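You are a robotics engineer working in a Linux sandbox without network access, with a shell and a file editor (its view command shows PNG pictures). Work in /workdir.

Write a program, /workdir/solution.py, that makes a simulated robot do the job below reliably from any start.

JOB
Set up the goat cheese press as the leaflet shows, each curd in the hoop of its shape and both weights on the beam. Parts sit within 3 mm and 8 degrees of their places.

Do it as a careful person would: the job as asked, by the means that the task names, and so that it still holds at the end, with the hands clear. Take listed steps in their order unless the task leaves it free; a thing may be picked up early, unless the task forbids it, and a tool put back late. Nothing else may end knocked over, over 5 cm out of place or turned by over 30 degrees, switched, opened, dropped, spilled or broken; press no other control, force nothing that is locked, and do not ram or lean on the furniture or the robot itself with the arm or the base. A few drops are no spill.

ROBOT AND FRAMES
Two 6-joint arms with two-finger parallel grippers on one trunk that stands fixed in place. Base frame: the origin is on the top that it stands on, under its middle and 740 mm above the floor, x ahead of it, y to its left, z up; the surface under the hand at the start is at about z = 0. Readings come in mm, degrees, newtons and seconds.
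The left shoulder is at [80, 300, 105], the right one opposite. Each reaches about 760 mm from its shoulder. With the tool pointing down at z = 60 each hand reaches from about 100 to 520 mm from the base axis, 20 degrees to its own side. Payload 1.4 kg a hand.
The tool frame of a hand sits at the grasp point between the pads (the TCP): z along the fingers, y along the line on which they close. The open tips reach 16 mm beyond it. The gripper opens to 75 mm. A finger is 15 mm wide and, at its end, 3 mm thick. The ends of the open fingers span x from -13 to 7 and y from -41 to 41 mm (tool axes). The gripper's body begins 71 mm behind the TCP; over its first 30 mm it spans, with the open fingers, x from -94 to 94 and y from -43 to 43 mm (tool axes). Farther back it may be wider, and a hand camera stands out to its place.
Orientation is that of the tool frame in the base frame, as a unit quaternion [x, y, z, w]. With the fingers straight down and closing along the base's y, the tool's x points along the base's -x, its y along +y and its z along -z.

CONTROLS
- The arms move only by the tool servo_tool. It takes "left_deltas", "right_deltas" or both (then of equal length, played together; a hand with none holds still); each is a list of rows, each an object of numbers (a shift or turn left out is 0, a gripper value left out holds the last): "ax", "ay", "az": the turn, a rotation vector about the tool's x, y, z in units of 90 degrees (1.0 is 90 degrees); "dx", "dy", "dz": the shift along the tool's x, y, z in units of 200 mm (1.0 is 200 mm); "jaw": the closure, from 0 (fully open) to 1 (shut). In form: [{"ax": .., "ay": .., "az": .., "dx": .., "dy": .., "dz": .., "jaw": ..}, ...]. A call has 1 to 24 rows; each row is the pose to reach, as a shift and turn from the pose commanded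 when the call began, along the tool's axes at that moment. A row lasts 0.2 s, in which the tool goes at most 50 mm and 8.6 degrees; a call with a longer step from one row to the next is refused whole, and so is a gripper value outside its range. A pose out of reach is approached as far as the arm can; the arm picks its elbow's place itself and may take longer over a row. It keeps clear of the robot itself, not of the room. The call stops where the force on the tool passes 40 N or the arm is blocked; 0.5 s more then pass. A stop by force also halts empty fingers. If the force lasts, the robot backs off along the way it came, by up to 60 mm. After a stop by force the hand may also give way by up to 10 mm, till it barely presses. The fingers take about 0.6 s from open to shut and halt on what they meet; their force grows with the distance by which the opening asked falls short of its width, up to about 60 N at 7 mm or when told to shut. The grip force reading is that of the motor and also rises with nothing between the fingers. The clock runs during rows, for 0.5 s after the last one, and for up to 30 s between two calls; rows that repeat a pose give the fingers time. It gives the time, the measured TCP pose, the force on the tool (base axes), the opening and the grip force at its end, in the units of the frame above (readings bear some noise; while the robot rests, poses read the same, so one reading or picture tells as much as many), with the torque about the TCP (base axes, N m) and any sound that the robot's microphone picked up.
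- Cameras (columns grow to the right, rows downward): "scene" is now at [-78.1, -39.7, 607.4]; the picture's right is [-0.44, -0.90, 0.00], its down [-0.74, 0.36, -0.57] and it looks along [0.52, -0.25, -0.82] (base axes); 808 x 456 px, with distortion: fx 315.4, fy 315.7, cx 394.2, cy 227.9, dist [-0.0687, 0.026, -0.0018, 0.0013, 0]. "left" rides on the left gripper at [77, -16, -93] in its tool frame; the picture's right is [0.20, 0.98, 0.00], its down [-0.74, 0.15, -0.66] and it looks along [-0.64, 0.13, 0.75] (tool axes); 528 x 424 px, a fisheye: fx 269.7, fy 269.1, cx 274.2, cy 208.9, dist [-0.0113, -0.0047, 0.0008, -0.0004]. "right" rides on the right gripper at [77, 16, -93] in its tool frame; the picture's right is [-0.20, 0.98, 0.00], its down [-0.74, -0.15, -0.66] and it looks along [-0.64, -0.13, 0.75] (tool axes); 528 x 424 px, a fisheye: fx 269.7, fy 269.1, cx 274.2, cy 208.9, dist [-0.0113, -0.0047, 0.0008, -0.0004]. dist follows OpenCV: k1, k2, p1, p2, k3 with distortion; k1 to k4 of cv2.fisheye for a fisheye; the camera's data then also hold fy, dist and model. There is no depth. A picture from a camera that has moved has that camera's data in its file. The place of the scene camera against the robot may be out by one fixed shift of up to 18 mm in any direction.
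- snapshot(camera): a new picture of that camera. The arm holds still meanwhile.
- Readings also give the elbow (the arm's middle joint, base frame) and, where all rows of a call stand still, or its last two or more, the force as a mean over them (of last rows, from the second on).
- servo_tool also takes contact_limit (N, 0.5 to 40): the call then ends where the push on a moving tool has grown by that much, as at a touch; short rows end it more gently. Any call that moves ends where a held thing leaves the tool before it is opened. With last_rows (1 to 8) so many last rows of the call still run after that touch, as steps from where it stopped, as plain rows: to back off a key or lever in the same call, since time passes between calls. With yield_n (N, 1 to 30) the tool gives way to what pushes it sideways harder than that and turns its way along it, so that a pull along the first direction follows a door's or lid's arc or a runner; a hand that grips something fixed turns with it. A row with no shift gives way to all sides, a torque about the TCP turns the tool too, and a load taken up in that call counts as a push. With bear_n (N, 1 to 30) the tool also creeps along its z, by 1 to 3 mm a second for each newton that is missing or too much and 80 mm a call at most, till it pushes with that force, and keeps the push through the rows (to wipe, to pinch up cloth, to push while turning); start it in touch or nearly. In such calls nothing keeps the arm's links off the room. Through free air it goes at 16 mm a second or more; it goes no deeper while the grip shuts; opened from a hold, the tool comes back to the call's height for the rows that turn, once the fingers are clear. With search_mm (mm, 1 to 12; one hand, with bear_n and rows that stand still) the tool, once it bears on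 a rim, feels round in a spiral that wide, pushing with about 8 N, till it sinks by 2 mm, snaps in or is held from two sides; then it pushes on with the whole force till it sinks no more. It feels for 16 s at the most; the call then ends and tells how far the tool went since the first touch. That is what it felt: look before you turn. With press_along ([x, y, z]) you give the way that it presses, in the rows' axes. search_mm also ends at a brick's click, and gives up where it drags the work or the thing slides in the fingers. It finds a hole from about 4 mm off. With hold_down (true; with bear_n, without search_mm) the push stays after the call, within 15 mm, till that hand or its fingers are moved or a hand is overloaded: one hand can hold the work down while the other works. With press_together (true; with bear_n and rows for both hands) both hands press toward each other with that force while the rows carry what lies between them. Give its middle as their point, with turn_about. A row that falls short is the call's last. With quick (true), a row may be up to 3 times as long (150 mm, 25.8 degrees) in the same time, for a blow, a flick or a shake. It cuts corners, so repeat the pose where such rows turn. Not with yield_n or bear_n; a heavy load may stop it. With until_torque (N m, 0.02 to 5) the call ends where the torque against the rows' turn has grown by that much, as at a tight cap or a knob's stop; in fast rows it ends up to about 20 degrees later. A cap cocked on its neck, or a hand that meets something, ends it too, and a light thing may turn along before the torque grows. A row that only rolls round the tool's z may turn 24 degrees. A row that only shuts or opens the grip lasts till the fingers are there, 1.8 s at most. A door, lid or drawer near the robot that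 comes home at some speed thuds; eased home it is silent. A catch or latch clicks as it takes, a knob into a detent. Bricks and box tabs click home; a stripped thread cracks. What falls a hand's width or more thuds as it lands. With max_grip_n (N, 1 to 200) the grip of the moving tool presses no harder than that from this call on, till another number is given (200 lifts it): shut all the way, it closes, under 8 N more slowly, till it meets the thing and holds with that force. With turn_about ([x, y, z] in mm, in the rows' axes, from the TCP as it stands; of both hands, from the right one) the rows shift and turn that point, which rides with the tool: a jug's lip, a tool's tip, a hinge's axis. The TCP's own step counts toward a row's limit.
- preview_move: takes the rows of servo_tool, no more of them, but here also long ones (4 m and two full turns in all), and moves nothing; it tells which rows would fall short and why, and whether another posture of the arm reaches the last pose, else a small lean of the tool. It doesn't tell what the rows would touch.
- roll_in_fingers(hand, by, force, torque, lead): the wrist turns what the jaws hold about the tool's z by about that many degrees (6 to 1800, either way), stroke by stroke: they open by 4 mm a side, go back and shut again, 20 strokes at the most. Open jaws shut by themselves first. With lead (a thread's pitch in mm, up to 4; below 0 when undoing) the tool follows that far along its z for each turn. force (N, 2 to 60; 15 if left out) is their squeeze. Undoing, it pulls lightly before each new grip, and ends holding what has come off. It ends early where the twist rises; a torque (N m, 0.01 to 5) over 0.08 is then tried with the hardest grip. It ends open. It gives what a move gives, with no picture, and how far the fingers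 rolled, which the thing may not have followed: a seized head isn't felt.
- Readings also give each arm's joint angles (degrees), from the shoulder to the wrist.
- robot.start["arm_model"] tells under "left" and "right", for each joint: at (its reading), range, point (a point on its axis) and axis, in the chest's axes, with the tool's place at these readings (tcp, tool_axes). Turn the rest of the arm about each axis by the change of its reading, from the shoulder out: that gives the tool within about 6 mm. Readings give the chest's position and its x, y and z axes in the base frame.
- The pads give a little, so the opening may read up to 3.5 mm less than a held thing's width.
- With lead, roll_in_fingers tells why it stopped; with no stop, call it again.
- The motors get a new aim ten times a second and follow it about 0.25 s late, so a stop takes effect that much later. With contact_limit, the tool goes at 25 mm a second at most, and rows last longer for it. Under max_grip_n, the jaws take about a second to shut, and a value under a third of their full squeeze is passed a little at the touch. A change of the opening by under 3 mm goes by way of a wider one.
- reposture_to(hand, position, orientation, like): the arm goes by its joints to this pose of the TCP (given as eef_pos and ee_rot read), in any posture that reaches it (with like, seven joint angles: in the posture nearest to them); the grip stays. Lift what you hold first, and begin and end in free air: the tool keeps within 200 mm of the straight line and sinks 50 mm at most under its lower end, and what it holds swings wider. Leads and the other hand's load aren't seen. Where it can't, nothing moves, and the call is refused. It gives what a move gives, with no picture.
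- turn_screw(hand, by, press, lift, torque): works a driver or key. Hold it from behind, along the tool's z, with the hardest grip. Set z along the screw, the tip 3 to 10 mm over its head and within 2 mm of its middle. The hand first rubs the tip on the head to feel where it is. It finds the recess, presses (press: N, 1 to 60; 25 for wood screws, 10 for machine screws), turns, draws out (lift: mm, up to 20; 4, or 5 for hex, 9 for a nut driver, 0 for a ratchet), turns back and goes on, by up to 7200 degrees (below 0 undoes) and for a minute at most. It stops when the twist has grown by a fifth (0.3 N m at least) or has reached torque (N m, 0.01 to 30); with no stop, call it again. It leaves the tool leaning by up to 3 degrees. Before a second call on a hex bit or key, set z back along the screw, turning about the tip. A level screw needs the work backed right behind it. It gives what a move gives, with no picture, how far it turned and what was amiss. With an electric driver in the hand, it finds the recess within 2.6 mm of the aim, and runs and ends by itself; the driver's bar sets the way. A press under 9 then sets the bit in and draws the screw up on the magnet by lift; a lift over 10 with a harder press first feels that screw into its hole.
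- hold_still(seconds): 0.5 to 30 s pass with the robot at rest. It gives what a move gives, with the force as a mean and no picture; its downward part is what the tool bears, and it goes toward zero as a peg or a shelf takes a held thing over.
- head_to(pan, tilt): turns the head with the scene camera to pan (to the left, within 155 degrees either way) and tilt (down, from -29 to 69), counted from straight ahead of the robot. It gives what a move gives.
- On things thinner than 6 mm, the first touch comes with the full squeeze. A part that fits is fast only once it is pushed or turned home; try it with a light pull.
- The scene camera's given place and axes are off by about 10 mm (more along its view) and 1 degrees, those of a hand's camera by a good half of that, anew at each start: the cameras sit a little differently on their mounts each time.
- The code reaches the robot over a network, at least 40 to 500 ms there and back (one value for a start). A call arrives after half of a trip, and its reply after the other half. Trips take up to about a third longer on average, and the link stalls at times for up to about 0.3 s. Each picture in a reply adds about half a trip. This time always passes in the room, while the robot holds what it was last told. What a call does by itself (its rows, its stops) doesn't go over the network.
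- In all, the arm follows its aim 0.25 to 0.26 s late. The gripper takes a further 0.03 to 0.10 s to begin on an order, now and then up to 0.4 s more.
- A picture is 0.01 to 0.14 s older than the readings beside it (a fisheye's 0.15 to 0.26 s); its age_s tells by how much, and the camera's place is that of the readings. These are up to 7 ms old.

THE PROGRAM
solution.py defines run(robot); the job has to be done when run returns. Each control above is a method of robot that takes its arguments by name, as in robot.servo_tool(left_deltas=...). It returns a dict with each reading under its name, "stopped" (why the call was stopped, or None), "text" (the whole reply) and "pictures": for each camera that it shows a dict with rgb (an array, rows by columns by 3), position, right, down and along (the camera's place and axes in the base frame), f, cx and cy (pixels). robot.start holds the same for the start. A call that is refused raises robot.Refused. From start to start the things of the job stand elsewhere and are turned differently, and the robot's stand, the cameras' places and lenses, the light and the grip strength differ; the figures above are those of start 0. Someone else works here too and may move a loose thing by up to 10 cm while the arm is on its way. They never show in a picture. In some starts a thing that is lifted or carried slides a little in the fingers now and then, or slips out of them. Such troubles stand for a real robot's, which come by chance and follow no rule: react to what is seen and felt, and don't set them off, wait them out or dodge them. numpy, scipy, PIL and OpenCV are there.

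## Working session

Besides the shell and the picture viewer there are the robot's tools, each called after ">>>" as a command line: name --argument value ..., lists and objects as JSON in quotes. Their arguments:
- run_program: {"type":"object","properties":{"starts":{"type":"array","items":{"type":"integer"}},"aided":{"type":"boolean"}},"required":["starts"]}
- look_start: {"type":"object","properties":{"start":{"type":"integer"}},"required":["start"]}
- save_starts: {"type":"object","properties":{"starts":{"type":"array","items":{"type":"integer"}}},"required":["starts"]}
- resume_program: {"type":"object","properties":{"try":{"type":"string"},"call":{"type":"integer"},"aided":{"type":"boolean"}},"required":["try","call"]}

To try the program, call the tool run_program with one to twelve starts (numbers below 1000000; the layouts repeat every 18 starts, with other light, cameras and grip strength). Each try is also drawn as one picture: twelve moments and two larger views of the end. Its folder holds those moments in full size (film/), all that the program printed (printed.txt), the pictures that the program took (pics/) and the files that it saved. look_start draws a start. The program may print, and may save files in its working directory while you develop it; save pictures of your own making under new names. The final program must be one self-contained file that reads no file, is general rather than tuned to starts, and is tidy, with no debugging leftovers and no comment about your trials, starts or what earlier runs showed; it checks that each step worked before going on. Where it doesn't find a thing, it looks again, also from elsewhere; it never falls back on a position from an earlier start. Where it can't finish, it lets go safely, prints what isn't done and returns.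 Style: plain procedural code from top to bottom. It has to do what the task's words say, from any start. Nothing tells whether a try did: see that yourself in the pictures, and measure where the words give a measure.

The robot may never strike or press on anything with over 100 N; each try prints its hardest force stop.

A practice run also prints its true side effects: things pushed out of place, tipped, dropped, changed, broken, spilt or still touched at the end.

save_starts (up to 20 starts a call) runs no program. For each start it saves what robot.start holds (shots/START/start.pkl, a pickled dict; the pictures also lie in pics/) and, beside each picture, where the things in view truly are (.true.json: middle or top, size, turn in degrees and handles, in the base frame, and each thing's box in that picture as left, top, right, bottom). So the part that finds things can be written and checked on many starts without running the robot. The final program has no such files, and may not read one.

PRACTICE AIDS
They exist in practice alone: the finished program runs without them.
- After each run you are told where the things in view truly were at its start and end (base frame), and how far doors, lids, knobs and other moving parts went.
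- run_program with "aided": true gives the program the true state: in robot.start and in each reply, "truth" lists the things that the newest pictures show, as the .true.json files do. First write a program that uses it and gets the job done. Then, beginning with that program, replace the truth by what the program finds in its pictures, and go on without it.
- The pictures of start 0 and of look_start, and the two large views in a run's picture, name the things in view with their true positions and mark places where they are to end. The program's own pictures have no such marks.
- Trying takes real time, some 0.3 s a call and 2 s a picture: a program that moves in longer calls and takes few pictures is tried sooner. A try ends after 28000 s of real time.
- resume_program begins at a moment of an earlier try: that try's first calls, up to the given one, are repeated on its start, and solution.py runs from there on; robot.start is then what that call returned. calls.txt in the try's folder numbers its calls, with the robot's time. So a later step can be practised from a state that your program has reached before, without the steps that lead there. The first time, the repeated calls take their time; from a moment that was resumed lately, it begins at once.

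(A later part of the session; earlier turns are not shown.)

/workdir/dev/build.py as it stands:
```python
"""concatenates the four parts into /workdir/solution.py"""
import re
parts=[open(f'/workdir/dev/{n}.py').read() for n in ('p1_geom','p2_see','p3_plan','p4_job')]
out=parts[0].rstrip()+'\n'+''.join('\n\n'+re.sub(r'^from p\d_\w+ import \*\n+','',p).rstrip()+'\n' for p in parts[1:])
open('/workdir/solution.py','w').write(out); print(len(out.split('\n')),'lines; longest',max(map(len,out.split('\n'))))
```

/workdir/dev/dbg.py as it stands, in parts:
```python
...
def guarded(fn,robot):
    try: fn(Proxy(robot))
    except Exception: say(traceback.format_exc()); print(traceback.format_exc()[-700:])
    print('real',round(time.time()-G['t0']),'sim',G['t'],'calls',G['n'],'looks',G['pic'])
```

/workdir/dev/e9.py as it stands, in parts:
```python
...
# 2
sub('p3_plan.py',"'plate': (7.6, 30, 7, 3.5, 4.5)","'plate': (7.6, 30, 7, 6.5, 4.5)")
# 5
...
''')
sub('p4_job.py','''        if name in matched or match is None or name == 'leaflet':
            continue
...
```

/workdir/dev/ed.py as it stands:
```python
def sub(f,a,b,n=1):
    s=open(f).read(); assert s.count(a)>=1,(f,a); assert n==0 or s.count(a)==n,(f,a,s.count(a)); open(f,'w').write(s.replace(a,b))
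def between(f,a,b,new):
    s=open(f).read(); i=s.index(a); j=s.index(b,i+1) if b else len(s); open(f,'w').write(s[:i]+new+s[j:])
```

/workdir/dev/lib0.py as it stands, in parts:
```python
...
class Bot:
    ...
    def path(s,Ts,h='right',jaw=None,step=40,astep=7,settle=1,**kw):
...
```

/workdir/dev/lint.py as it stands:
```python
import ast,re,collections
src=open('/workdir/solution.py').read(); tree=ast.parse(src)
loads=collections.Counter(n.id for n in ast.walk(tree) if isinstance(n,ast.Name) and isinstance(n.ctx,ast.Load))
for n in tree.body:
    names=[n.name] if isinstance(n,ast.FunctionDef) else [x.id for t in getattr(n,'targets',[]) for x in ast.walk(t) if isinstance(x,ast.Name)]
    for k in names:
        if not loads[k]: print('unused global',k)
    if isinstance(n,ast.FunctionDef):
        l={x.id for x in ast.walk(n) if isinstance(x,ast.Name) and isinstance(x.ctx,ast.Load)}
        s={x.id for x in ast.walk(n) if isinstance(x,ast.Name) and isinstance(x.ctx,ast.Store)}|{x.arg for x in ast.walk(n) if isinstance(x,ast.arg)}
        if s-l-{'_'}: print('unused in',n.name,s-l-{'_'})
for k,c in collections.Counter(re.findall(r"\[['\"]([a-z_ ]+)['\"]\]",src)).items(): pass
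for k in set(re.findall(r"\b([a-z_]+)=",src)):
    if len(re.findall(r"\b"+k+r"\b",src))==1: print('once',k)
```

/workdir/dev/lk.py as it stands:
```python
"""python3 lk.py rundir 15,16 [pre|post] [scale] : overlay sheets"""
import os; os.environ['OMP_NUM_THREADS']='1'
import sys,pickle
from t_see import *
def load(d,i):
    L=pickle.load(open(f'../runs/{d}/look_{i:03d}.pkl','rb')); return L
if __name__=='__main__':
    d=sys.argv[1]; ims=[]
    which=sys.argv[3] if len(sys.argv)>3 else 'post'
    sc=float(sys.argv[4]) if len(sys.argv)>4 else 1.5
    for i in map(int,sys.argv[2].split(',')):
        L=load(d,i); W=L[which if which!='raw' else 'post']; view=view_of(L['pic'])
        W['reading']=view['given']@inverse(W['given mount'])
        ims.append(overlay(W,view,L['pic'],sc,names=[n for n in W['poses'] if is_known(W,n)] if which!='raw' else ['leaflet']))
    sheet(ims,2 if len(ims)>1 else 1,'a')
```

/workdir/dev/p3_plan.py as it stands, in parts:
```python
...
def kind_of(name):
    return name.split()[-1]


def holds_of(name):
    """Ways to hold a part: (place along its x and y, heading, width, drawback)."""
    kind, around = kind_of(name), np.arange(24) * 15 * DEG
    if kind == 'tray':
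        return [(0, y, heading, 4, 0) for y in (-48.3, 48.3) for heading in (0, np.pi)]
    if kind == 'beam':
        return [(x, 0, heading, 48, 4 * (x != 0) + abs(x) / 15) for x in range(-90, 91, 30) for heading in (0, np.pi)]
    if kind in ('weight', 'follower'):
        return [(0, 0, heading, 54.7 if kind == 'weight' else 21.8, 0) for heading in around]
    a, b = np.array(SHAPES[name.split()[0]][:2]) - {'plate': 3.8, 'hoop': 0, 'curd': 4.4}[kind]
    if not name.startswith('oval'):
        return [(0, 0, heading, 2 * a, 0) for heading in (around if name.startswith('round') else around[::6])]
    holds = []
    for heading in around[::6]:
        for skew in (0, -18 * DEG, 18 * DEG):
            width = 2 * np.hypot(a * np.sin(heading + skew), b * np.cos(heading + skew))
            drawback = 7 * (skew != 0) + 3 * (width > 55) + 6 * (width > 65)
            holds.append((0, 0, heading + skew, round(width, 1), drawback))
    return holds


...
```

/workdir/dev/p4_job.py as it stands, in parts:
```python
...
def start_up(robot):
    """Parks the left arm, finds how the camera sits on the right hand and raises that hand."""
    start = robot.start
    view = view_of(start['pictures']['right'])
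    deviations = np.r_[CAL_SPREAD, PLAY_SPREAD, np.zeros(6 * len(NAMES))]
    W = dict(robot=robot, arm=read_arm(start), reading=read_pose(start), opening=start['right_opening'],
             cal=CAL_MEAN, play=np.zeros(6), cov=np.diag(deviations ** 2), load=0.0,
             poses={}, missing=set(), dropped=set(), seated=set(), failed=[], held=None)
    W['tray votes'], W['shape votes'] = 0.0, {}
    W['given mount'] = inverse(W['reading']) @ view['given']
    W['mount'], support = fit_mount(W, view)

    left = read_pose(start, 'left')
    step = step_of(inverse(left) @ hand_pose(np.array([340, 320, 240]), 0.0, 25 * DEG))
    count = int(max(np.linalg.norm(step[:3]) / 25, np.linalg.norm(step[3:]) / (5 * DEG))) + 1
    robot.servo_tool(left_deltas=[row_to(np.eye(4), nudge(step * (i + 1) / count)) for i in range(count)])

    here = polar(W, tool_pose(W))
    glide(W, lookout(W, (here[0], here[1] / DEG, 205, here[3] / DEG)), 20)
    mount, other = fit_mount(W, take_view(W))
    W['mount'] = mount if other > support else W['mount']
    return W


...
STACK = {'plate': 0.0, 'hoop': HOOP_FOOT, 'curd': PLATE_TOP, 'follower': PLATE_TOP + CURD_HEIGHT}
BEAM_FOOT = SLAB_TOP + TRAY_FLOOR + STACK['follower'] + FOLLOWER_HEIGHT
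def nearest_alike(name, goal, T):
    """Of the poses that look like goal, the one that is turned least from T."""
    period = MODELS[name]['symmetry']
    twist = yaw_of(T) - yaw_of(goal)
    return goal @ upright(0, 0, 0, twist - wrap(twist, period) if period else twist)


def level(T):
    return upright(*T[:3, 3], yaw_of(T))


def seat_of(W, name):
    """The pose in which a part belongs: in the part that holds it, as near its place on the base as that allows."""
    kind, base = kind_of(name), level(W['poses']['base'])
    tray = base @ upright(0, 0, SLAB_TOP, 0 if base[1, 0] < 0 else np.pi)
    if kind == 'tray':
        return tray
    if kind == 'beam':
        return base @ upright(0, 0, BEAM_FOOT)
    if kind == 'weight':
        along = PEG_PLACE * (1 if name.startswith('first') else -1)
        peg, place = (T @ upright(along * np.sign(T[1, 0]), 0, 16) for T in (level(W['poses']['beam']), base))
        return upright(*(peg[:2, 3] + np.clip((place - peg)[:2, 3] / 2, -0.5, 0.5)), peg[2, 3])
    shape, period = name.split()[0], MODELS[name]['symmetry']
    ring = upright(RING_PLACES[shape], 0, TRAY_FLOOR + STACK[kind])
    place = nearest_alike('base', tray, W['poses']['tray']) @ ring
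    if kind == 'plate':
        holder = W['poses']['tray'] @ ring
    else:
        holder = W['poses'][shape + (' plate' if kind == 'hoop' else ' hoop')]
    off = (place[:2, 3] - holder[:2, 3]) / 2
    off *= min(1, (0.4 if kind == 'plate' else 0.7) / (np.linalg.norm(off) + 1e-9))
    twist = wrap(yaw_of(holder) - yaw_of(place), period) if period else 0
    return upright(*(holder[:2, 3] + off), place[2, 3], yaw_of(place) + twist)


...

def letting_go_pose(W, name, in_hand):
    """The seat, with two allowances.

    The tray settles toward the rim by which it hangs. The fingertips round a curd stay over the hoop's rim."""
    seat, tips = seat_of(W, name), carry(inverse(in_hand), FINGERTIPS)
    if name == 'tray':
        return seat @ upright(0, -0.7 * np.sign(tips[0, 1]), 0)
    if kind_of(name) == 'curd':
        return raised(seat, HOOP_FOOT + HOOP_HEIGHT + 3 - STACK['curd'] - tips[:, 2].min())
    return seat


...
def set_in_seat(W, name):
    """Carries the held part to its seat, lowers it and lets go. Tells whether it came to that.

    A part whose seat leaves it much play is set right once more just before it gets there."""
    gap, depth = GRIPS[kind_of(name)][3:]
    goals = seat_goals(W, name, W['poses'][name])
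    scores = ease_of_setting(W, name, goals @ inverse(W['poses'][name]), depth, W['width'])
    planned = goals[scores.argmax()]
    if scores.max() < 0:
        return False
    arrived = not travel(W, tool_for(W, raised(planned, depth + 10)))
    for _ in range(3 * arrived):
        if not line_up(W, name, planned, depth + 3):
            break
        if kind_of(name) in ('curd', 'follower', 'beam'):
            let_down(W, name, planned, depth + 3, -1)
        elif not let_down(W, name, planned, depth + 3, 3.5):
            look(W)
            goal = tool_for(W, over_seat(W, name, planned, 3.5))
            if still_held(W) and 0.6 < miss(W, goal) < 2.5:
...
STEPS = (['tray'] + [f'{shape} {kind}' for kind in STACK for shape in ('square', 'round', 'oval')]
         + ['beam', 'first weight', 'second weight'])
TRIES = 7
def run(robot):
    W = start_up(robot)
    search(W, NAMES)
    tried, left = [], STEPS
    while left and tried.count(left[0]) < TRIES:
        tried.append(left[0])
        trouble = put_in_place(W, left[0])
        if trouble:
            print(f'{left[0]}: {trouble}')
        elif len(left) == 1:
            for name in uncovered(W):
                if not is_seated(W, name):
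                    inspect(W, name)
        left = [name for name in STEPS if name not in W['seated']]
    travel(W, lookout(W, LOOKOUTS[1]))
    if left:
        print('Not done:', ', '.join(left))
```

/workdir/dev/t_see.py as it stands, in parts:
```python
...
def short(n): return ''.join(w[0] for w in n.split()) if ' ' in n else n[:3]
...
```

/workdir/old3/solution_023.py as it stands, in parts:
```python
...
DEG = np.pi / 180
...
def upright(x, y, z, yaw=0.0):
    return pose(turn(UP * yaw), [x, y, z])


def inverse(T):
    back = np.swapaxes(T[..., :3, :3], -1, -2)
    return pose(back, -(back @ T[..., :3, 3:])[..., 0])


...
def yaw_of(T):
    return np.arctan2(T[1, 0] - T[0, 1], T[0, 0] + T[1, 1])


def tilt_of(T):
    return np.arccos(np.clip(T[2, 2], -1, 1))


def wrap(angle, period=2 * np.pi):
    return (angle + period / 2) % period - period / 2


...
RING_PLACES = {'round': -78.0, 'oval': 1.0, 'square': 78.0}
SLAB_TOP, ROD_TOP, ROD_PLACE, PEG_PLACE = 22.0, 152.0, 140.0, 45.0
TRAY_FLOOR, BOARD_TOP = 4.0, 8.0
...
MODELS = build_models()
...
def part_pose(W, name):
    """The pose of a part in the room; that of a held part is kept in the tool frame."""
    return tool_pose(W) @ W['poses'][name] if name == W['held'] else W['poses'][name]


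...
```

```bash
cd /workdir/dev; export OMP_NUM_THREADS=1; python3 - <<'E'
from ed import *
sub('p3_plan.py',"4 * (x != 0) + abs(x) / 15)","2 * (x != 0) + abs(x) / 20)")
between('p4_job.py','def seat_of','def letting_go_pose','''def place_of(W, name):
    """The pose of a part in a press that is set up without any play."""
    kind, base = kind_of(name), level(W['poses']['base'])
    tray = base @ upright(0, 0, SLAB_TOP, 0 if base[1, 0] < 0 else np.pi)
    if kind == 'tray':
        return tray
    if kind == 'beam':
        return base @ upright(0, 0, BEAM_FOOT)
    if kind == 'weight':
        return on_peg(base @ upright(0, 0, BEAM_FOOT), name)
    ring = upright(RING_PLACES[name.split()[0]], 0, TRAY_FLOOR + STACK[kind])
    return nearest_alike('base', tray, W['poses']['tray']) @ ring


def on_peg(beam, name):
    return beam @ upright(PEG_PLACE * np.sign(beam[1, 0]) * (1 if name.startswith('first') else -1), 0, 16)


def seat_of(W, name):
    """The pose in which a part belongs: in the part that holds it, as near its place as the play allows."""
    shape, kind, place = name.split()[0], kind_of(name), place_of(W, name)
    if kind in ('tray', 'beam'):
        return place
    if kind == 'weight':
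        holder = on_peg(level(W['poses']['beam']), name)
        place[2, 3] = holder[2, 3]
    elif kind == 'plate':
        holder = W['poses']['tray'] @ upright(RING_PLACES[shape], 0, 0)
    else:
        holder = W['poses'][shape + (' plate' if kind == 'hoop' else ' hoop')]
    off, period = 0.7 * (place - holder)[:2, 3], MODELS[name]['symmetry']
    off *= min(1, (0.5 if kind in ('plate', 'weight') else 1.0) / (np.linalg.norm(off) + 1e-9))
    twist = wrap(yaw_of(holder) - yaw_of(place), period) if period else 0
    return upright(*(holder[:2, 3] + off), place[2, 3], yaw_of(place) + twist)


def seat_error(W, name):
    """How far a part is from its seat: sideways and in height (mm), in tilt and in turn (degrees)."""
    T, seat, period = part_pose(W, name), seat_of(W, name), MODELS[name]['symmetry']
    return np.array([np.linalg.norm(T[:2, 3] - seat[:2, 3]), T[2, 3] - seat[2, 3], tilt_of(T) / DEG,
                     wrap(yaw_of(T) - yaw_of(seat), period) / DEG if period else 0])


def is_seated(W, name):
    """The play adds up from part to part, so a plate or hoop that is far off its place is worth another try."""
    if kind_of(name) in ('plate', 'hoop') and W['tried'].count(name) < 3:
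        if np.linalg.norm((part_pose(W, name) - place_of(W, name))[:2, 3]) > 2.3:
            return False
    limits = {'plate': (2.2, 2.2, 3.5, 6.5), 'curd': (3.2, 3.5, 7, 8), 'weight': (2.2, 2.2, 3, 6.5)}
    return (np.abs(seat_error(W, name)) < limits.get(kind_of(name), (2.8, 2.2, 3, 6.5))).all()


''')
sub('p4_job.py',"seated=set(), failed=[], held=None)","seated=set(), tried=[], failed=[], held=None)")
sub('p4_job.py','''    tried, left = [], STEPS
    while left and tried.count(left[0]) < TRIES:
        tried.append(left[0])
''','''    left = STEPS
    while left and W['tried'].count(left[0]) < TRIES:
        W['tried'].append(left[0])
''')
sub('p4_job.py','''    if scores.max() < 0:
        return False
    arrived''','''    if scores.max() < 0:
        W['failed'] += list(goals @ inverse(W['poses'][name]))
        return False
    arrived''')
E
cat > t_x.py <<'E'
from lk import *
import p4_job as J,sys,importlib.util
from p4_job import *
src=open('../old3/solution_023.py').read(); O={}; exec(src,O)
for d in ('023_start112','023_start122','023_start115'):
    W=load(d,len(glob.glob(f'../runs/{d}/look_*')))['post']; W['tried']=[]
    print(d,[ (short(n),np.round((seat_of(W,n)-O['seat_of'](W,n))[:3,3],1).tolist(),round(float(wrap(yaw_of(seat_of(W,n))-yaw_of(O['seat_of'](W,n)))/DEG),1),bool(is_seated(W,n))) for n in STEPS])
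E
sed -i 's/^import p4_job as J,sys/import p4_job as J,glob,sys/' t_x.py; python3 t_x.py;  python3 t_near.py 023_start112,023_start117 "[(200,-295),(220,-295),(230,-295),(240,-295),(270,-295)]"
```

```text
023_start112 [('tra', [0.0, 0.0, 0.0], 0.0, True), ('sp', [0.1, 0.0, 0.0], 0.0, True), ('rp', [0.0, 0.0, 0.0], 0.0, True), ('op', [0.1, 0.0, 0.0], 0.0, True), ('sh', [0.3, -0.1, 0.0], 0.0, True), ('rh', [0.1, -0.1, 0.0], 0.0, True), ('oh', [0.2, 0.0, 0.0], 0.0, True), ('sc', [0.1, -0.2, 0.0], 0.0, True), ('rc', [-0.1, -0.0, 0.0], 0.0, True), ('oc', [0.0, -0.1, 0.0], 0.0, True), ('sf', [0.1, -0.2, 0.0], 0.0, True), ('rf', [-0.1, -0.0, 0.0], 0.0, True), ('of', [0.0, -0.1, 0.0], 0.0, True), ('bea', [0.0, 0.0, 0.0], 0.0, True), ('fw', [0.1, -0.0, 0.0], -84.5, True), ('sw', [0.1, -0.0, 0.0], -84.5, True)]
023_start122 [('tra', [0.0, 0.0, 0.0], 0.0, True), ('sp', [0.1, 0.1, 0.0], 0.0, True), ('rp', [0.1, 0.1, 0.0], 0.0, True), ('op', [0.1, 0.1, 0.0], 0.0, True), ('sh', [0.1, 0.3, 0.0], 0.0, True), ('rh', [0.3, 0.2, 0.0], 0.0, True), ('oh', [0.3, 0.0, 0.0], 0.0, False), ('sc', [0.2, 0.1, 0.0], 0.0, True), ('rc', [0.1, 0.2, 0.0], 0.0, True), ('oc', [0.3, 0.0, 0.0], 0.0, True), ('sf', [0.2, 0.1, 0.0], 0.0, True), ('rf', [0.1, 0.2, 0.0], 0.0, True), ('of', [0.3, 0.0, 0.0], 0.0, True), ('bea', [0.0, 0.0, 0.0], 0.0, True), ('fw', [0.0, 0.1, 0.0], -91.2, True), ('sw', [0.1, 0.1, 0.0], -91.2, True)]
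023_start115 [('tra', [0.0, 0.0, 0.0], 0.0, True), ('sp', [-0.1, -0.1, 0.0], 0.0, True), ('rp', [-0.1, -0.1, 0.0], 0.0, True), ('op', [-0.1, -0.1, 0.0], 0.0, True), ('sh', [-0.1, -0.2, 0.0], 0.0, True), ('rh', [-0.1, -0.2, 0.0], 0.0, True), ('oh', [-0.0, -0.2, 0.0], 0.0, True), ('sc', [-0.1, -0.3, 0.0], 0.0, True), ('rc', [-0.1, -0.1, 0.0], 0.0, True), ('oc', [-0.0, -0.1, 0.0], 0.0, True), ('sf', [-0.1, -0.3, 0.0], 0.0, True), ('rf', [-0.1, -0.1, 0.0], 0.0, True), ('of', [-0.0, -0.1, 0.0], 0.0, True), ('bea', [0.0, 0.0, 0.0], 0.0, True), ('fw', [-0.1, 0.0, 0.0], -99.8, True), ('sw', [-0.0, 0.0, 0.0], -99.8, True)]
023_start112 200 -295 oc:NONE, beam x89 room7.9
023_start112 220 -295 oc:NONE, beam x0 room2.6
023_start112 230 -295 oc room5.2 gap2.5, beam x0 room3.4
023_start112 240 -295 oc room7.4 gap2.5, beam x0 room4.1
023_start112 270 -295 beam x0 room5.8
023_start117 200 -295 beam x88 room7.5
023_start117 220 -295 beam x88 room8.3
023_start117 230 -295 beam x0 room1.8
023_start117 240 -295 beam x0 room2.5
023_start117 270 -295 beam x0 room4.1
```

```bash
cd /workdir/dev; export OMP_NUM_THREADS=1; cat > stub_off.py <<'E'
import os; os.environ['OMP_NUM_THREADS']='1'; os.environ['OPENBLAS_NUM_THREADS']='1'
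import sys; sys.path.insert(0,'/workdir/dev')
import dbg,p3_plan
def run(robot):
    # practises the off-centre holds of the beam
    dbg.G['cheat']=False
    x=(90,60)[int(abs(robot.start['right_eef_pos'][0])*10+abs(robot.start['right_elbow'][2])*10)%3==0]
    print('beam held at',x); holds=p3_plan.holds_of
    p3_plan.holds_of=lambda name:[h for h in holds(name) if name!='beam' or abs(h[0])==x]
    dbg.guarded(dbg.J.run,robot)
E
python3 build.py; python3 lint.py | grep -v once; cp ../solution.py ../old3/solution_024.py; cp stub_off.py ../solution.py
```

```text
1909 lines; longest 120
unused global run
```

>>> run_program --starts '[124,125,126,127,128,129,130,131,132,133,134,135]' --aided true

```text
start 124: the program ran to its end; ended at 966 s after 550 calls; force stops 0; side effects: none; picture: runs/024_start124/film.png
truly, at the start (base frame, mm): cheese press base middle [312.0, -269.0, 76.0], turned -92.0 degrees; whey tray middle [447.0, -96.0, 8.0], turned -90.0 degrees; round drain plate middle [217.0, -57.0, 8.0], turned -87.0 degrees; round cheese hoop middle [142.0, -543.0, 25.0], turned -121.0 degrees; round curd middle [344.0, -726.0, 23.0], turned -84.0 degrees; round follower middle [342.0, 46.0, 20.0], turned -108.0 degrees; oval drain plate middle [158.0, -449.0, 8.0], turned -103.0 degrees; oval cheese hoop middle [243.0, 46.0, 25.0], turned -109.0 degrees; oval curd middle [429.0, -728.0, 23.0], turned -100.0 degrees; oval follower middle [328.0, -584.0, 20.0], turned -97.0 degrees; square drain plate middle [339.0, -41.0, 8.0], turned -86.0 degrees; square cheese hoop middle [285.0, -480.0, 25.0], turned -89.0 degrees; square curd middle [259.0, -724.0, 23.0], turned -87.0 degrees; square follower middle [311.0, 173.0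, 20.0], turned -81.0 degrees; press beam middle [460.0, -457.0, 20.0], turned -85.0 degrees; iron weight middle [450.0, 109.0, 16.0], turned -56.0 degrees
truly, at the end (base frame, mm): cheese press base middle [312.0, -269.0, 76.0], turned -92.0 degrees; whey tray middle [312.0, -269.0, 29.0], turned -92.0 degrees; round drain plate middle [315.0, -192.0, 33.0], turned 167.0 degrees; round cheese hoop middle [315.0, -192.0, 58.0], turned -77.0 degrees; round follower middle [315.0, -192.0, 91.0], turned -133.0 degrees; oval drain plate middle [312.0, -270.0, 33.0], turned 87.0 degrees; oval cheese hoop middle [311.0, -270.0, 58.0], turned -93.0 degrees; oval follower middle [311.0, -271.0, 91.0], turned -92.0 degrees; square drain plate middle [309.0, -347.0, 33.0], turned 178.0 degrees; square cheese hoop middle [310.0, -347.0, 58.0], turned -2.0 degrees; square follower middle [311.0, -348.0, 91.0], turned 178.0 degrees; press beam middle [312.0, -270.0, 131.0], turned 88.0 degrees; iron weight middle [310.0, -315.0, 142.0], turned -99.0 degrees; iron weight middle [313.0, -224.0, 142.0], turned -63.0 degrees; cheese press leaflet middle [633.0, -98.0, 133.0], turned -87.0 degrees
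beam held at 90
FAILED TRY oval hoop call 239
oval hoop: no longer where it was seen
real 1712 sim 965.7 calls 550 looks 145

start 125: the program ran to its end; ended at 933 s after 586 calls; force stops 0; side effects: none; picture: runs/024_start125/film.png
truly, at the start (base frame, mm): cheese press base middle [282.0, -291.0, 76.0], turned -82.0 degrees; whey tray middle [453.0, -115.0, 8.0], turned -89.0 degrees; round drain plate middle [150.0, -102.0, 8.0], turned -100.0 degrees; round cheese hoop middle [274.0, -597.0, 25.0], turned -72.0 degrees; round curd middle [278.0, -750.0, 23.0], turned -66.0 degrees; round follower middle [336.0, 45.0, 20.0], turned -81.0 degrees; oval drain plate middle [187.0, -538.0, 8.0], turned -99.0 degrees; oval cheese hoop middle [162.0, 23.0, 25.0], turned -69.0 degrees; oval curd middle [359.0, -725.0, 23.0], turned -82.0 degrees; oval follower middle [371.0, -601.0, 20.0], turned -87.0 degrees; square drain plate middle [346.0, -49.0, 8.0], turned -92.0 degrees; square cheese hoop middle [377.0, -515.0, 25.0], turned -113.0 degrees; square curd middle [197.0, -774.0, 23.0], turned -69.0 degrees; square follower middle [292.0, 180.0, 20.0], turned -65.0 degrees; press beam middle [468.0, -467.0, 20.0], turned -95.0 degrees; iron weight middle [477.0, 63.0, 16.0], turned -87.0 degrees
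truly, at the end (base frame, mm): cheese press base middle [282.0, -291.0, 76.0], turned -82.0 degrees; whey tray middle [281.0, -291.0, 29.0], turned -82.0 degrees; round drain plate middle [271.0, -214.0, 33.0], turned -163.0 degrees; round cheese hoop middle [271.0, -214.0, 58.0], turned -37.0 degrees; round follower middle [270.0, -214.0, 91.0], turned -111.0 degrees; oval drain plate middle [281.0, -292.0, 33.0], turned -83.0 degrees; oval cheese hoop middle [281.0, -292.0, 58.0], turned 97.0 degrees; oval follower middle [281.0, -291.0, 91.0], turned -83.0 degrees; square drain plate middle [292.0, -368.0, 33.0], turned -172.0 degrees; square cheese hoop middle [291.0, -368.0, 58.0], turned 97.0 degrees; square follower middle [291.0, -367.0, 91.0], turned -173.0 degrees; press beam middle [282.0, -290.0, 131.0], turned -82.0 degrees; iron weight middle [288.0, -335.0, 142.0], turned -137.0 degrees; iron weight middle [275.0, -246.0, 142.0], turned -51.0 degrees; cheese press leaflet middle [648.0, -66.0, 133.0], turned -84.0 degrees
beam held at 90
real 1620 sim 932.9 calls 586 looks 147

start 126: the program ran to its end; ended at 1047 s after 594 calls; force stops 0; side effects: none; picture: runs/024_start126/film.png
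truly, at the start (base frame, mm): cheese press base middle [310.0, -290.0, 76.0], turned -96.0 degrees; whey tray middle [452.0, -115.0, 8.0], turned -89.0 degrees; round drain plate middle [244.0, -54.0, 8.0], turned -67.0 degrees; round cheese hoop middle [137.0, -471.0, 25.0], turned -114.0 degrees; round curd middle [317.0, -724.0, 23.0], turned -87.0 degrees; round follower middle [337.0, 66.0, 20.0], turned -71.0 degrees; oval drain plate middle [239.0, -512.0, 8.0], turned -73.0 degrees; oval cheese hoop middle [231.0, 61.0, 25.0], turned -82.0 degrees; oval curd middle [402.0, -730.0, 23.0], turned -103.0 degrees; oval follower middle [352.0, -586.0, 20.0], turned -73.0 degrees; square drain plate middle [355.0, -68.0, 8.0], turned -84.0 degrees; square cheese hoop middle [357.0, -502.0, 25.0], turned -96.0 degrees; square curd middle [232.0, -719.0, 23.0], turned -90.0 degrees; square follower middle [316.0, 176.0, 20.0], turned -109.0 degrees; press beam middle [436.0, -454.0, 20.0], turned -87.0 degrees; iron weight middle [459.0, 63.0, 16.0], turned -102.0 degrees
truly, at the end (base frame, mm): cheese press base middle [310.0, -290.0, 76.0], turned -96.0 degrees; whey tray middle [310.0, -289.0, 29.0], turned -95.0 degrees; round drain plate middle [317.0, -212.0, 33.0], turned -174.0 degrees; round cheese hoop middle [317.0, -212.0, 58.0], turned -55.0 degrees; round follower middle [317.0, -211.0, 91.0], turned -102.0 degrees; oval drain plate middle [310.0, -290.0, 33.0], turned 85.0 degrees; oval cheese hoop middle [310.0, -291.0, 58.0], turned -95.0 degrees; oval follower middle [309.0, -290.0, 91.0], turned -95.0 degrees; square drain plate middle [303.0, -367.0, 33.0], turned 174.0 degrees; square cheese hoop middle [302.0, -367.0, 58.0], turned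 -6.0 degrees; square follower middle [303.0, -368.0, 91.0], turned 174.0 degrees; press beam middle [309.0, -290.0, 131.0], turned 85.0 degrees; iron weight middle [312.0, -245.0, 142.0], turned -156.0 degrees; iron weight middle [304.0, -335.0, 142.0], turned -115.0 degrees; cheese press leaflet middle [690.0, -133.0, 133.0], turned -90.0 degrees
beam held at 60
FAILED TRY oval curd call 377
oval curd: slipped out of the fingers
FAILED TRY first weight call 533
first weight: slipped out of the fingers
real 1745 sim 1046.8 calls 594 looks 153

start 127: the program ran to its end; ended at 906 s after 542 calls; force stops 0; side effects: none; picture: runs/024_start127/film.png
truly, at the start (base frame, mm): cheese press base middle [279.0, -271.0, 76.0], turned -85.0 degrees; whey tray middle [450.0, -101.0, 8.0], turned -87.0 degrees; round drain plate middle [257.0, -45.0, 8.0], turned -85.0 degrees; round cheese hoop middle [255.0, -622.0, 25.0], turned -103.0 degrees; round curd middle [437.0, -707.0, 23.0], turned -77.0 degrees; round follower middle [263.0, 81.0, 20.0], turned -96.0 degrees; oval drain plate middle [161.0, -508.0, 8.0], turned -79.0 degrees; oval cheese hoop middle [187.0, 33.0, 25.0], turned -88.0 degrees; oval curd middle [522.0, -698.0, 23.0], turned -93.0 degrees; oval follower middle [334.0, -601.0, 20.0], turned -99.0 degrees; square drain plate middle [340.0, -38.0, 8.0], turned -90.0 degrees; square cheese hoop middle [311.0, -522.0, 25.0], turned -82.0 degrees; square follower middle [271.0, 173.0, 20.0], turned -118.0 degrees; press beam middle [439.0, -421.0, 20.0], turned -92.0 degrees; iron weight middle [444.0, 95.0, 16.0], turned -56.0 degrees; iron weight middle [527.0, -440.0, 16.0], turned -62.0 degrees
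truly, at the end (base frame, mm): cheese press base middle [279.0, -271.0, 76.0], turned -85.0 degrees; whey tray middle [280.0, -270.0, 29.0], turned -85.0 degrees; round drain plate middle [273.0, -193.0, 33.0], turned -178.0 degrees; round cheese hoop middle [273.0, -193.0, 58.0], turned -44.0 degrees; round follower middle [273.0, -194.0, 91.0], turned -130.0 degrees; oval drain plate middle [279.0, -271.0, 33.0], turned 96.0 degrees; oval cheese hoop middle [279.0, -271.0, 58.0], turned 96.0 degrees; oval follower middle [279.0, -271.0, 91.0], turned -84.0 degrees; square drain plate middle [286.0, -347.0, 33.0], turned -175.0 degrees; square cheese hoop middle [286.0, -348.0, 58.0], turned 95.0 degrees; square follower middle [287.0, -348.0, 91.0], turned -175.0 degrees; press beam middle [279.0, -272.0, 131.0], turned 95.0 degrees; iron weight middle [282.0, -317.0, 142.0], turned -109.0 degrees; iron weight middle [274.0, -227.0, 142.0], turned -30.0 degrees; cheese press leaflet middle [648.0, -56.0, 133.0], turned -98.0 degrees
beam held at 60
real 1601 sim 906.0 calls 542 looks 140

start 128: the program ran to its end; ended at 887 s after 539 calls; force stops 0; side effects: none; picture: runs/024_start128/film.png
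truly, at the start (base frame, mm): cheese press base middle [317.0, -296.0, 76.0], turned -90.0 degrees; whey tray middle [455.0, -119.0, 8.0], turned -93.0 degrees; round drain plate middle [159.0, -110.0, 8.0], turned -97.0 degrees; round cheese hoop middle [199.0, -617.0, 25.0], turned -51.0 degrees; round follower middle [265.0, 51.0, 20.0], turned -90.0 degrees; oval drain plate middle [187.0, -435.0, 8.0], turned -78.0 degrees; oval cheese hoop middle [176.0, 62.0, 25.0], turned -108.0 degrees; oval curd middle [497.0, -751.0, 23.0], turned -111.0 degrees; oval follower middle [325.0, -608.0, 20.0], turned -82.0 degrees; square drain plate middle [337.0, -60.0, 8.0], turned -91.0 degrees; square cheese hoop middle [330.0, -511.0, 25.0], turned -76.0 degrees; square follower middle [369.0, 117.0, 20.0], turned -88.0 degrees; press beam middle [443.0, -437.0, 20.0], turned -84.0 degrees; iron weight middle [467.0, 111.0, 16.0], turned -104.0 degrees; iron weight middle [560.0, -409.0, 16.0], turned -114.0 degrees; curd board middle [414.0, -734.0, 4.0], turned -102.0 degrees
truly, at the end (base frame, mm): cheese press base middle [317.0, -296.0, 76.0], turned -90.0 degrees; whey tray middle [317.0, -296.0, 29.0], turned -91.0 degrees; round drain plate middle [317.0, -218.0, 33.0], turned 159.0 degrees; round cheese hoop middle [317.0, -218.0, 58.0], turned -21.0 degrees; round follower middle [317.0, -219.0, 91.0], turned -127.0 degrees; oval drain plate middle [317.0, -298.0, 33.0], turned -91.0 degrees; oval cheese hoop middle [317.0, -297.0, 58.0], turned -92.0 degrees; oval follower middle [317.0, -297.0, 91.0], turned -92.0 degrees; square drain plate middle [316.0, -374.0, 33.0], turned 179.0 degrees; square cheese hoop middle [316.0, -374.0, 58.0], turned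 -2.0 degrees; square follower middle [317.0, -374.0, 91.0], turned 178.0 degrees; press beam middle [317.0, -297.0, 131.0], turned 90.0 degrees; iron weight middle [318.0, -342.0, 142.0], turned -174.0 degrees; iron weight middle [317.0, -252.0, 142.0], turned -83.0 degrees; cheese press leaflet middle [660.0, -120.0, 133.0], turned -82.0 degrees
beam held at 90
FAILED TRY square curd call 265
square curd: no longer where it was seen
real 1551 sim 887.0 calls 539 looks 138

start 129: the program ran to its end; ended at 948 s after 529 calls; force stops 0; side effects: none; picture: runs/024_start129/film.png
truly, at the start (base frame, mm): cheese press base middle [308.0, -272.0, 76.0], turned -92.0 degrees; whey tray middle [456.0, -132.0, 8.0], turned -97.0 degrees; round drain plate middle [177.0, -150.0, 8.0], turned -58.0 degrees; round cheese hoop middle [183.0, -558.0, 25.0], turned -97.0 degrees; round curd middle [305.0, -734.0, 23.0], turned -75.0 degrees; round follower middle [346.0, 34.0, 20.0], turned -103.0 degrees; oval drain plate middle [163.0, -464.0, 8.0], turned -79.0 degrees; oval cheese hoop middle [231.0, 56.0, 25.0], turned -127.0 degrees; oval curd middle [389.0, -722.0, 23.0], turned -91.0 degrees; oval follower middle [256.0, -590.0, 20.0], turned -103.0 degrees; square drain plate middle [347.0, -53.0, 8.0], turned -82.0 degrees; square cheese hoop middle [341.0, -501.0, 25.0], turned -70.0 degrees; square curd middle [221.0, -745.0, 23.0], turned -78.0 degrees; square follower middle [355.0, 154.0, 20.0], turned -106.0 degrees; press beam middle [453.0, -485.0, 20.0], turned -81.0 degrees; iron weight middle [441.0, 96.0, 16.0], turned -72.0 degrees
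truly, at the end (base frame, mm): cheese press base middle [279.0, -278.0, 76.0], turned -92.0 degrees; whey tray middle [280.0, -277.0, 29.0], turned -92.0 degrees; round drain plate middle [282.0, -199.0, 33.0], turned 118.0 degrees; round cheese hoop middle [282.0, -199.0, 58.0], turned -67.0 degrees; round follower middle [282.0, -200.0, 91.0], turned -117.0 degrees; oval drain plate middle [279.0, -278.0, 33.0], turned 88.0 degrees; oval cheese hoop middle [279.0, -279.0, 58.0], turned -92.0 degrees; oval follower middle [278.0, -279.0, 91.0], turned -92.0 degrees; square drain plate middle [276.0, -355.0, 33.0], turned 178.0 degrees; square cheese hoop middle [277.0, -356.0, 58.0], turned 88.0 degrees; square follower middle [277.0, -356.0, 91.0], turned 178.0 degrees; press beam middle [279.0, -278.0, 131.0], turned 88.0 degrees; iron weight middle [278.0, -323.0, 142.0], turned -123.0 degrees; iron weight middle [280.0, -234.0, 142.0], turned -69.0 degrees; cheese press leaflet middle [648.0, -122.0, 133.0], turned -93.0 degrees
beam held at 60
FAILED TRY square curd call 273
square curd: no longer where it was seen
real 1612 sim 947.9 calls 529 looks 141

start 130: the program ran to its end; ended at 864 s after 533 calls; force stops 0; side effects: none; picture: runs/024_start130/film.png
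truly, at the start (base frame, mm): cheese press base middle [280.0, -291.0, 76.0], turned -84.0 degrees; whey tray middle [465.0, -113.0, 8.0], turned -88.0 degrees; round drain plate middle [237.0, -60.0, 8.0], turned -85.0 degrees; round cheese hoop middle [193.0, -632.0, 25.0], turned -66.0 degrees; round curd middle [436.0, -726.0, 23.0], turned -78.0 degrees; round follower middle [348.0, 51.0, 20.0], turned -58.0 degrees; oval drain plate middle [257.0, -508.0, 8.0], turned -98.0 degrees; oval cheese hoop middle [152.0, -48.0, 25.0], turned -108.0 degrees; oval curd middle [521.0, -719.0, 23.0], turned -94.0 degrees; oval follower middle [331.0, -612.0, 20.0], turned -98.0 degrees; square drain plate middle [355.0, -56.0, 8.0], turned -79.0 degrees; square cheese hoop middle [340.0, -516.0, 25.0], turned -61.0 degrees; square curd middle [351.0, -733.0, 23.0], turned -81.0 degrees; square follower middle [360.0, 131.0, 20.0], turned -80.0 degrees; press beam middle [431.0, -456.0, 20.0], turned -94.0 degrees; iron weight middle [458.0, 93.0, 16.0], turned -77.0 degrees
truly, at the end (base frame, mm): cheese press base middle [280.0, -291.0, 76.0], turned -84.0 degrees; whey tray middle [279.0, -291.0, 29.0], turned -84.0 degrees; round drain plate middle [270.0, -214.0, 33.0], turned -178.0 degrees; round cheese hoop middle [271.0, -214.0, 58.0], turned -15.0 degrees; round follower middle [271.0, -214.0, 91.0], turned -88.0 degrees; oval drain plate middle [278.0, -292.0, 33.0], turned -83.0 degrees; oval cheese hoop middle [278.0, -293.0, 58.0], turned 97.0 degrees; oval follower middle [278.0, -293.0, 91.0], turned -83.0 degrees; square drain plate middle [288.0, -368.0, 33.0], turned -173.0 degrees; square cheese hoop middle [288.0, -368.0, 58.0], turned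 7.0 degrees; square follower middle [288.0, -368.0, 91.0], turned -173.0 degrees; press beam middle [280.0, -290.0, 131.0], turned -83.0 degrees; iron weight middle [285.0, -335.0, 142.0], turned -132.0 degrees; iron weight middle [274.0, -246.0, 142.0], turned -41.0 degrees; cheese press leaflet middle [660.0, -77.0, 133.0], turned -87.0 degrees
beam held at 60
FAILED TRY tray call 20
tray: no longer where it was seen
FAILED TRY oval curd call 329
oval curd: not taken up
real 1546 sim 863.5 calls 533 looks 143

start 131: the program ran to its end; ended at 893 s after 522 calls; force stops 0; side effects: none; picture: runs/024_start131/film.png
truly, at the start (base frame, mm): cheese press base middle [235.0, -276.0, 76.0], turned -77.0 degrees; whey tray middle [430.0, -152.0, 8.0], turned -95.0 degrees; round drain plate middle [212.0, -60.0, 8.0], turned -86.0 degrees; round cheese hoop middle [196.0, -599.0, 25.0], turned -81.0 degrees; round curd middle [207.0, -708.0, 23.0], turned -76.0 degrees; round follower middle [236.0, 32.0, 20.0], turned -69.0 degrees; oval drain plate middle [120.0, -527.0, 8.0], turned -83.0 degrees; oval cheese hoop middle [122.0, 6.0, 25.0], turned -73.0 degrees; oval curd middle [291.0, -697.0, 23.0], turned -92.0 degrees; oval follower middle [313.0, -597.0, 20.0], turned -77.0 degrees; square drain plate middle [300.0, -55.0, 8.0], turned -99.0 degrees; square cheese hoop middle [237.0, -513.0, 25.0], turned -73.0 degrees; square curd middle [123.0, -718.0, 23.0], turned -79.0 degrees; square follower middle [305.0, 133.0, 20.0], turned -114.0 degrees; press beam middle [407.0, -467.0, 20.0], turned -88.0 degrees; iron weight middle [423.0, 82.0, 16.0], turned -120.0 degrees
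truly, at the end (base frame, mm): cheese press base middle [235.0, -276.0, 76.0], turned -77.0 degrees; whey tray middle [234.0, -276.0, 29.0], turned -77.0 degrees; round drain plate middle [217.0, -200.0, 33.0], turned -180.0 degrees; round cheese hoop middle [217.0, -200.0, 58.0], turned -37.0 degrees; round follower middle [216.0, -199.0, 91.0], turned -107.0 degrees; oval drain plate middle [234.0, -277.0, 33.0], turned -78.0 degrees; oval cheese hoop middle [235.0, -277.0, 58.0], turned -77.0 degrees; oval follower middle [235.0, -277.0, 91.0], turned -77.0 degrees; square drain plate middle [252.0, -352.0, 33.0], turned -168.0 degrees; square cheese hoop middle [252.0, -352.0, 58.0], turned 102.0 degrees; square follower middle [252.0, -353.0, 91.0], turned -168.0 degrees; press beam middle [235.0, -275.0, 131.0], turned -77.0 degrees; iron weight middle [244.0, -319.0, 142.0], turned -171.0 degrees; iron weight middle [224.0, -232.0, 142.0], turned -3.0 degrees; cheese press leaflet middle [638.0, -65.0, 133.0], turned -91.0 degrees
beam held at 60
real 1583 sim 893.4 calls 522 looks 136

start 132: the program ran to its end; ended at 972 s after 529 calls; force stops 0; side effects: none; picture: runs/024_start132/film.png
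truly, at the start (base frame, mm): cheese press base middle [266.0, -283.0, 76.0], turned -86.0 degrees; whey tray middle [451.0, -84.0, 8.0], turned -87.0 degrees; round drain plate middle [186.0, -48.0, 8.0], turned -77.0 degrees; round cheese hoop middle [150.0, -607.0, 25.0], turned -106.0 degrees; round curd middle [379.0, -727.0, 23.0], turned -88.0 degrees; round follower middle [348.0, 35.0, 20.0], turned -83.0 degrees; oval drain plate middle [224.0, -505.0, 8.0], turned -95.0 degrees; oval cheese hoop middle [263.0, 51.0, 25.0], turned -128.0 degrees; oval curd middle [463.0, -735.0, 23.0], turned -104.0 degrees; oval follower middle [346.0, -617.0, 20.0], turned -79.0 degrees; square drain plate middle [343.0, -57.0, 8.0], turned -85.0 degrees; square cheese hoop middle [355.0, -488.0, 25.0], turned -85.0 degrees; square curd middle [294.0, -720.0, 23.0], turned -91.0 degrees; square follower middle [319.0, 147.0, 20.0], turned -63.0 degrees; press beam middle [440.0, -422.0, 20.0], turned -85.0 degrees; iron weight middle [434.0, 95.0, 16.0], turned -99.0 degrees
truly, at the end (base frame, mm): cheese press base middle [266.0, -283.0, 76.0], turned -86.0 degrees; whey tray middle [267.0, -283.0, 29.0], turned -86.0 degrees; round drain plate middle [261.0, -205.0, 33.0], turned 178.0 degrees; round cheese hoop middle [261.0, -206.0, 58.0], turned -60.0 degrees; round follower middle [261.0, -206.0, 91.0], turned -98.0 degrees; oval drain plate middle [266.0, -285.0, 33.0], turned 94.0 degrees; oval cheese hoop middle [267.0, -285.0, 58.0], turned -86.0 degrees; oval follower middle [266.0, -285.0, 91.0], turned -86.0 degrees; square drain plate middle [271.0, -361.0, 33.0], turned -177.0 degrees; square cheese hoop middle [271.0, -361.0, 58.0], turned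 3.0 degrees; square follower middle [271.0, -361.0, 91.0], turned -177.0 degrees; press beam middle [267.0, -284.0, 131.0], turned 94.0 degrees; iron weight middle [269.0, -329.0, 142.0], turned -155.0 degrees; iron weight middle [263.0, -239.0, 142.0], turned -60.0 degrees; cheese press leaflet middle [654.0, -10.0, 133.0], turned -92.0 degrees
beam held at 60
real 1680 sim 971.7 calls 529 looks 136

start 133: the program ran to its end; ended at 914 s after 544 calls; force stops 0; side effects: none; picture: runs/024_start133/film.png
truly, at the start (base frame, mm): cheese press base middle [279.0, -285.0, 76.0], turned -101.0 degrees; whey tray middle [458.0, -166.0, 8.0], turned -92.0 degrees; round drain plate middle [218.0, -62.0, 8.0], turned -94.0 degrees; round cheese hoop middle [200.0, -628.0, 25.0], turned -87.0 degrees; round curd middle [428.0, -733.0, 23.0], turned -69.0 degrees; round follower middle [243.0, 58.0, 20.0], turned -90.0 degrees; oval drain plate middle [252.0, -512.0, 8.0], turned -80.0 degrees; oval cheese hoop middle [165.0, 41.0, 25.0], turned -101.0 degrees; oval curd middle [510.0, -711.0, 23.0], turned -85.0 degrees; oval follower middle [335.0, -608.0, 20.0], turned -97.0 degrees; square drain plate middle [356.0, -46.0, 8.0], turned -88.0 degrees; square cheese hoop middle [328.0, -511.0, 25.0], turned -86.0 degrees; square follower middle [306.0, 152.0, 20.0], turned -114.0 degrees; press beam middle [423.0, -477.0, 20.0], turned -90.0 degrees; iron weight middle [468.0, 59.0, 16.0], turned -76.0 degrees; iron weight middle [532.0, -455.0, 16.0], turned -122.0 degrees
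truly, at the end (base frame, mm): cheese press base middle [279.0, -285.0, 76.0], turned -101.0 degrees; whey tray middle [279.0, -285.0, 29.0], turned -101.0 degrees; round drain plate middle [293.0, -208.0, 33.0], turned 156.0 degrees; round cheese hoop middle [293.0, -209.0, 58.0], turned -61.0 degrees; round follower middle [293.0, -209.0, 91.0], turned -153.0 degrees; oval drain plate middle [278.0, -285.0, 33.0], turned 80.0 degrees; oval cheese hoop middle [278.0, -286.0, 58.0], turned -100.0 degrees; oval follower middle [278.0, -285.0, 91.0], turned -100.0 degrees; square drain plate middle [265.0, -361.0, 33.0], turned 169.0 degrees; square cheese hoop middle [265.0, -362.0, 58.0], turned -10.0 degrees; square follower middle [264.0, -362.0, 91.0], turned 170.0 degrees; press beam middle [279.0, -286.0, 131.0], turned 80.0 degrees; iron weight middle [270.0, -330.0, 142.0], turned -131.0 degrees; iron weight middle [286.0, -241.0, 142.0], turned -86.0 degrees; cheese press leaflet middle [661.0, -36.0, 133.0], turned -93.0 degrees
beam held at 90
real 1582 sim 914.1 calls 544 looks 137

start 134: the program ran to its end; ended at 1023 s after 532 calls; force stops 0; side effects: none; picture: runs/024_start134/film.png
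truly, at the start (base frame, mm): cheese press base middle [269.0, -282.0, 76.0], turned -100.0 degrees; whey tray middle [461.0, -130.0, 8.0], turned -99.0 degrees; round drain plate middle [176.0, -45.0, 8.0], turned -49.0 degrees; round cheese hoop middle [238.0, -599.0, 25.0], turned -91.0 degrees; round curd middle [329.0, -733.0, 23.0], turned -62.0 degrees; round follower middle [355.0, 47.0, 20.0], turned -74.0 degrees; oval drain plate middle [213.0, -508.0, 8.0], turned -110.0 degrees; oval cheese hoop middle [255.0, 61.0, 25.0], turned -85.0 degrees; oval curd middle [408.0, -703.0, 23.0], turned -78.0 degrees; oval follower middle [305.0, -597.0, 20.0], turned -93.0 degrees; square drain plate middle [342.0, -40.0, 8.0], turned -86.0 degrees; square cheese hoop middle [328.0, -502.0, 25.0], turned -87.0 degrees; square curd middle [250.0, -764.0, 23.0], turned -65.0 degrees; square follower middle [295.0, 181.0, 20.0], turned -57.0 degrees; press beam middle [442.0, -459.0, 20.0], turned -95.0 degrees; iron weight middle [521.0, 72.0, 16.0], turned -86.0 degrees
truly, at the end (base frame, mm): cheese press base middle [269.0, -282.0, 76.0], turned -100.0 degrees; whey tray middle [269.0, -283.0, 29.0], turned -99.0 degrees; round drain plate middle [282.0, -206.0, 33.0], turned -167.0 degrees; round cheese hoop middle [283.0, -206.0, 58.0], turned -92.0 degrees; round follower middle [283.0, -206.0, 91.0], turned -107.0 degrees; oval drain plate middle [268.0, -284.0, 33.0], turned -99.0 degrees; oval cheese hoop middle [268.0, -284.0, 58.0], turned -100.0 degrees; oval follower middle [268.0, -284.0, 91.0], turned -100.0 degrees; square drain plate middle [256.0, -360.0, 33.0], turned 171.0 degrees; square cheese hoop middle [256.0, -359.0, 58.0], turned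 -9.0 degrees; square follower middle [257.0, -359.0, 91.0], turned -99.0 degrees; press beam middle [269.0, -283.0, 131.0], turned 80.0 degrees; iron weight middle [263.0, -327.0, 142.0], turned -132.0 degrees; iron weight middle [276.0, -238.0, 142.0], turned -62.0 degrees; cheese press leaflet middle [672.0, -43.0, 133.0], turned -88.0 degrees
beam held at 90
real 1678 sim 1023.1 calls 532 looks 136

start 135: the program ran to its end; ended at 1054 s after 529 calls; force stops 0; side effects: none; picture: runs/024_start135/film.png
truly, at the start (base frame, mm): cheese press base middle [301.0, -296.0, 76.0], turned -92.0 degrees; whey tray middle [453.0, -115.0, 8.0], turned -89.0 degrees; round drain plate middle [237.0, -85.0, 8.0], turned -74.0 degrees; round cheese hoop middle [195.0, -604.0, 25.0], turned -97.0 degrees; round curd middle [284.0, -734.0, 23.0], turned -93.0 degrees; round follower middle [351.0, 53.0, 20.0], turned -82.0 degrees; oval drain plate middle [157.0, -496.0, 8.0], turned -90.0 degrees; oval cheese hoop middle [183.0, 70.0, 25.0], turned -79.0 degrees; oval curd middle [367.0, -750.0, 23.0], turned -109.0 degrees; oval follower middle [353.0, -602.0, 20.0], turned -114.0 degrees; square drain plate middle [346.0, -44.0, 8.0], turned -78.0 degrees; square cheese hoop middle [274.0, -511.0, 25.0], turned -97.0 degrees; square curd middle [200.0, -719.0, 23.0], turned -96.0 degrees; square follower middle [375.0, 134.0, 20.0], turned -57.0 degrees; press beam middle [476.0, -418.0, 20.0], turned -93.0 degrees; iron weight middle [472.0, 90.0, 16.0], turned -65.0 degrees
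truly, at the end (base frame, mm): cheese press base middle [301.0, -296.0, 76.0], turned -92.0 degrees; whey tray middle [301.0, -297.0, 29.0], turned -92.0 degrees; round drain plate middle [303.0, -219.0, 33.0], turned -172.0 degrees; round cheese hoop middle [304.0, -219.0, 58.0], turned -73.0 degrees; round follower middle [304.0, -219.0, 91.0], turned -116.0 degrees; oval drain plate middle [301.0, -297.0, 33.0], turned 88.0 degrees; oval cheese hoop middle [301.0, -297.0, 58.0], turned -91.0 degrees; oval follower middle [300.0, -297.0, 91.0], turned -91.0 degrees; square drain plate middle [298.0, -374.0, 33.0], turned 178.0 degrees; square cheese hoop middle [298.0, -374.0, 58.0], turned -2.0 degrees; square follower middle [299.0, -375.0, 91.0], turned -92.0 degrees; press beam middle [302.0, -297.0, 131.0], turned 88.0 degrees; iron weight middle [300.0, -342.0, 142.0], turned -129.0 degrees; iron weight middle [302.0, -252.0, 142.0], turned -67.0 degrees; cheese press leaflet middle [626.0, -125.0, 133.0], turned -88.0 degrees
beam held at 90
real 1735 sim 1054.2 calls 529 looks 139
```

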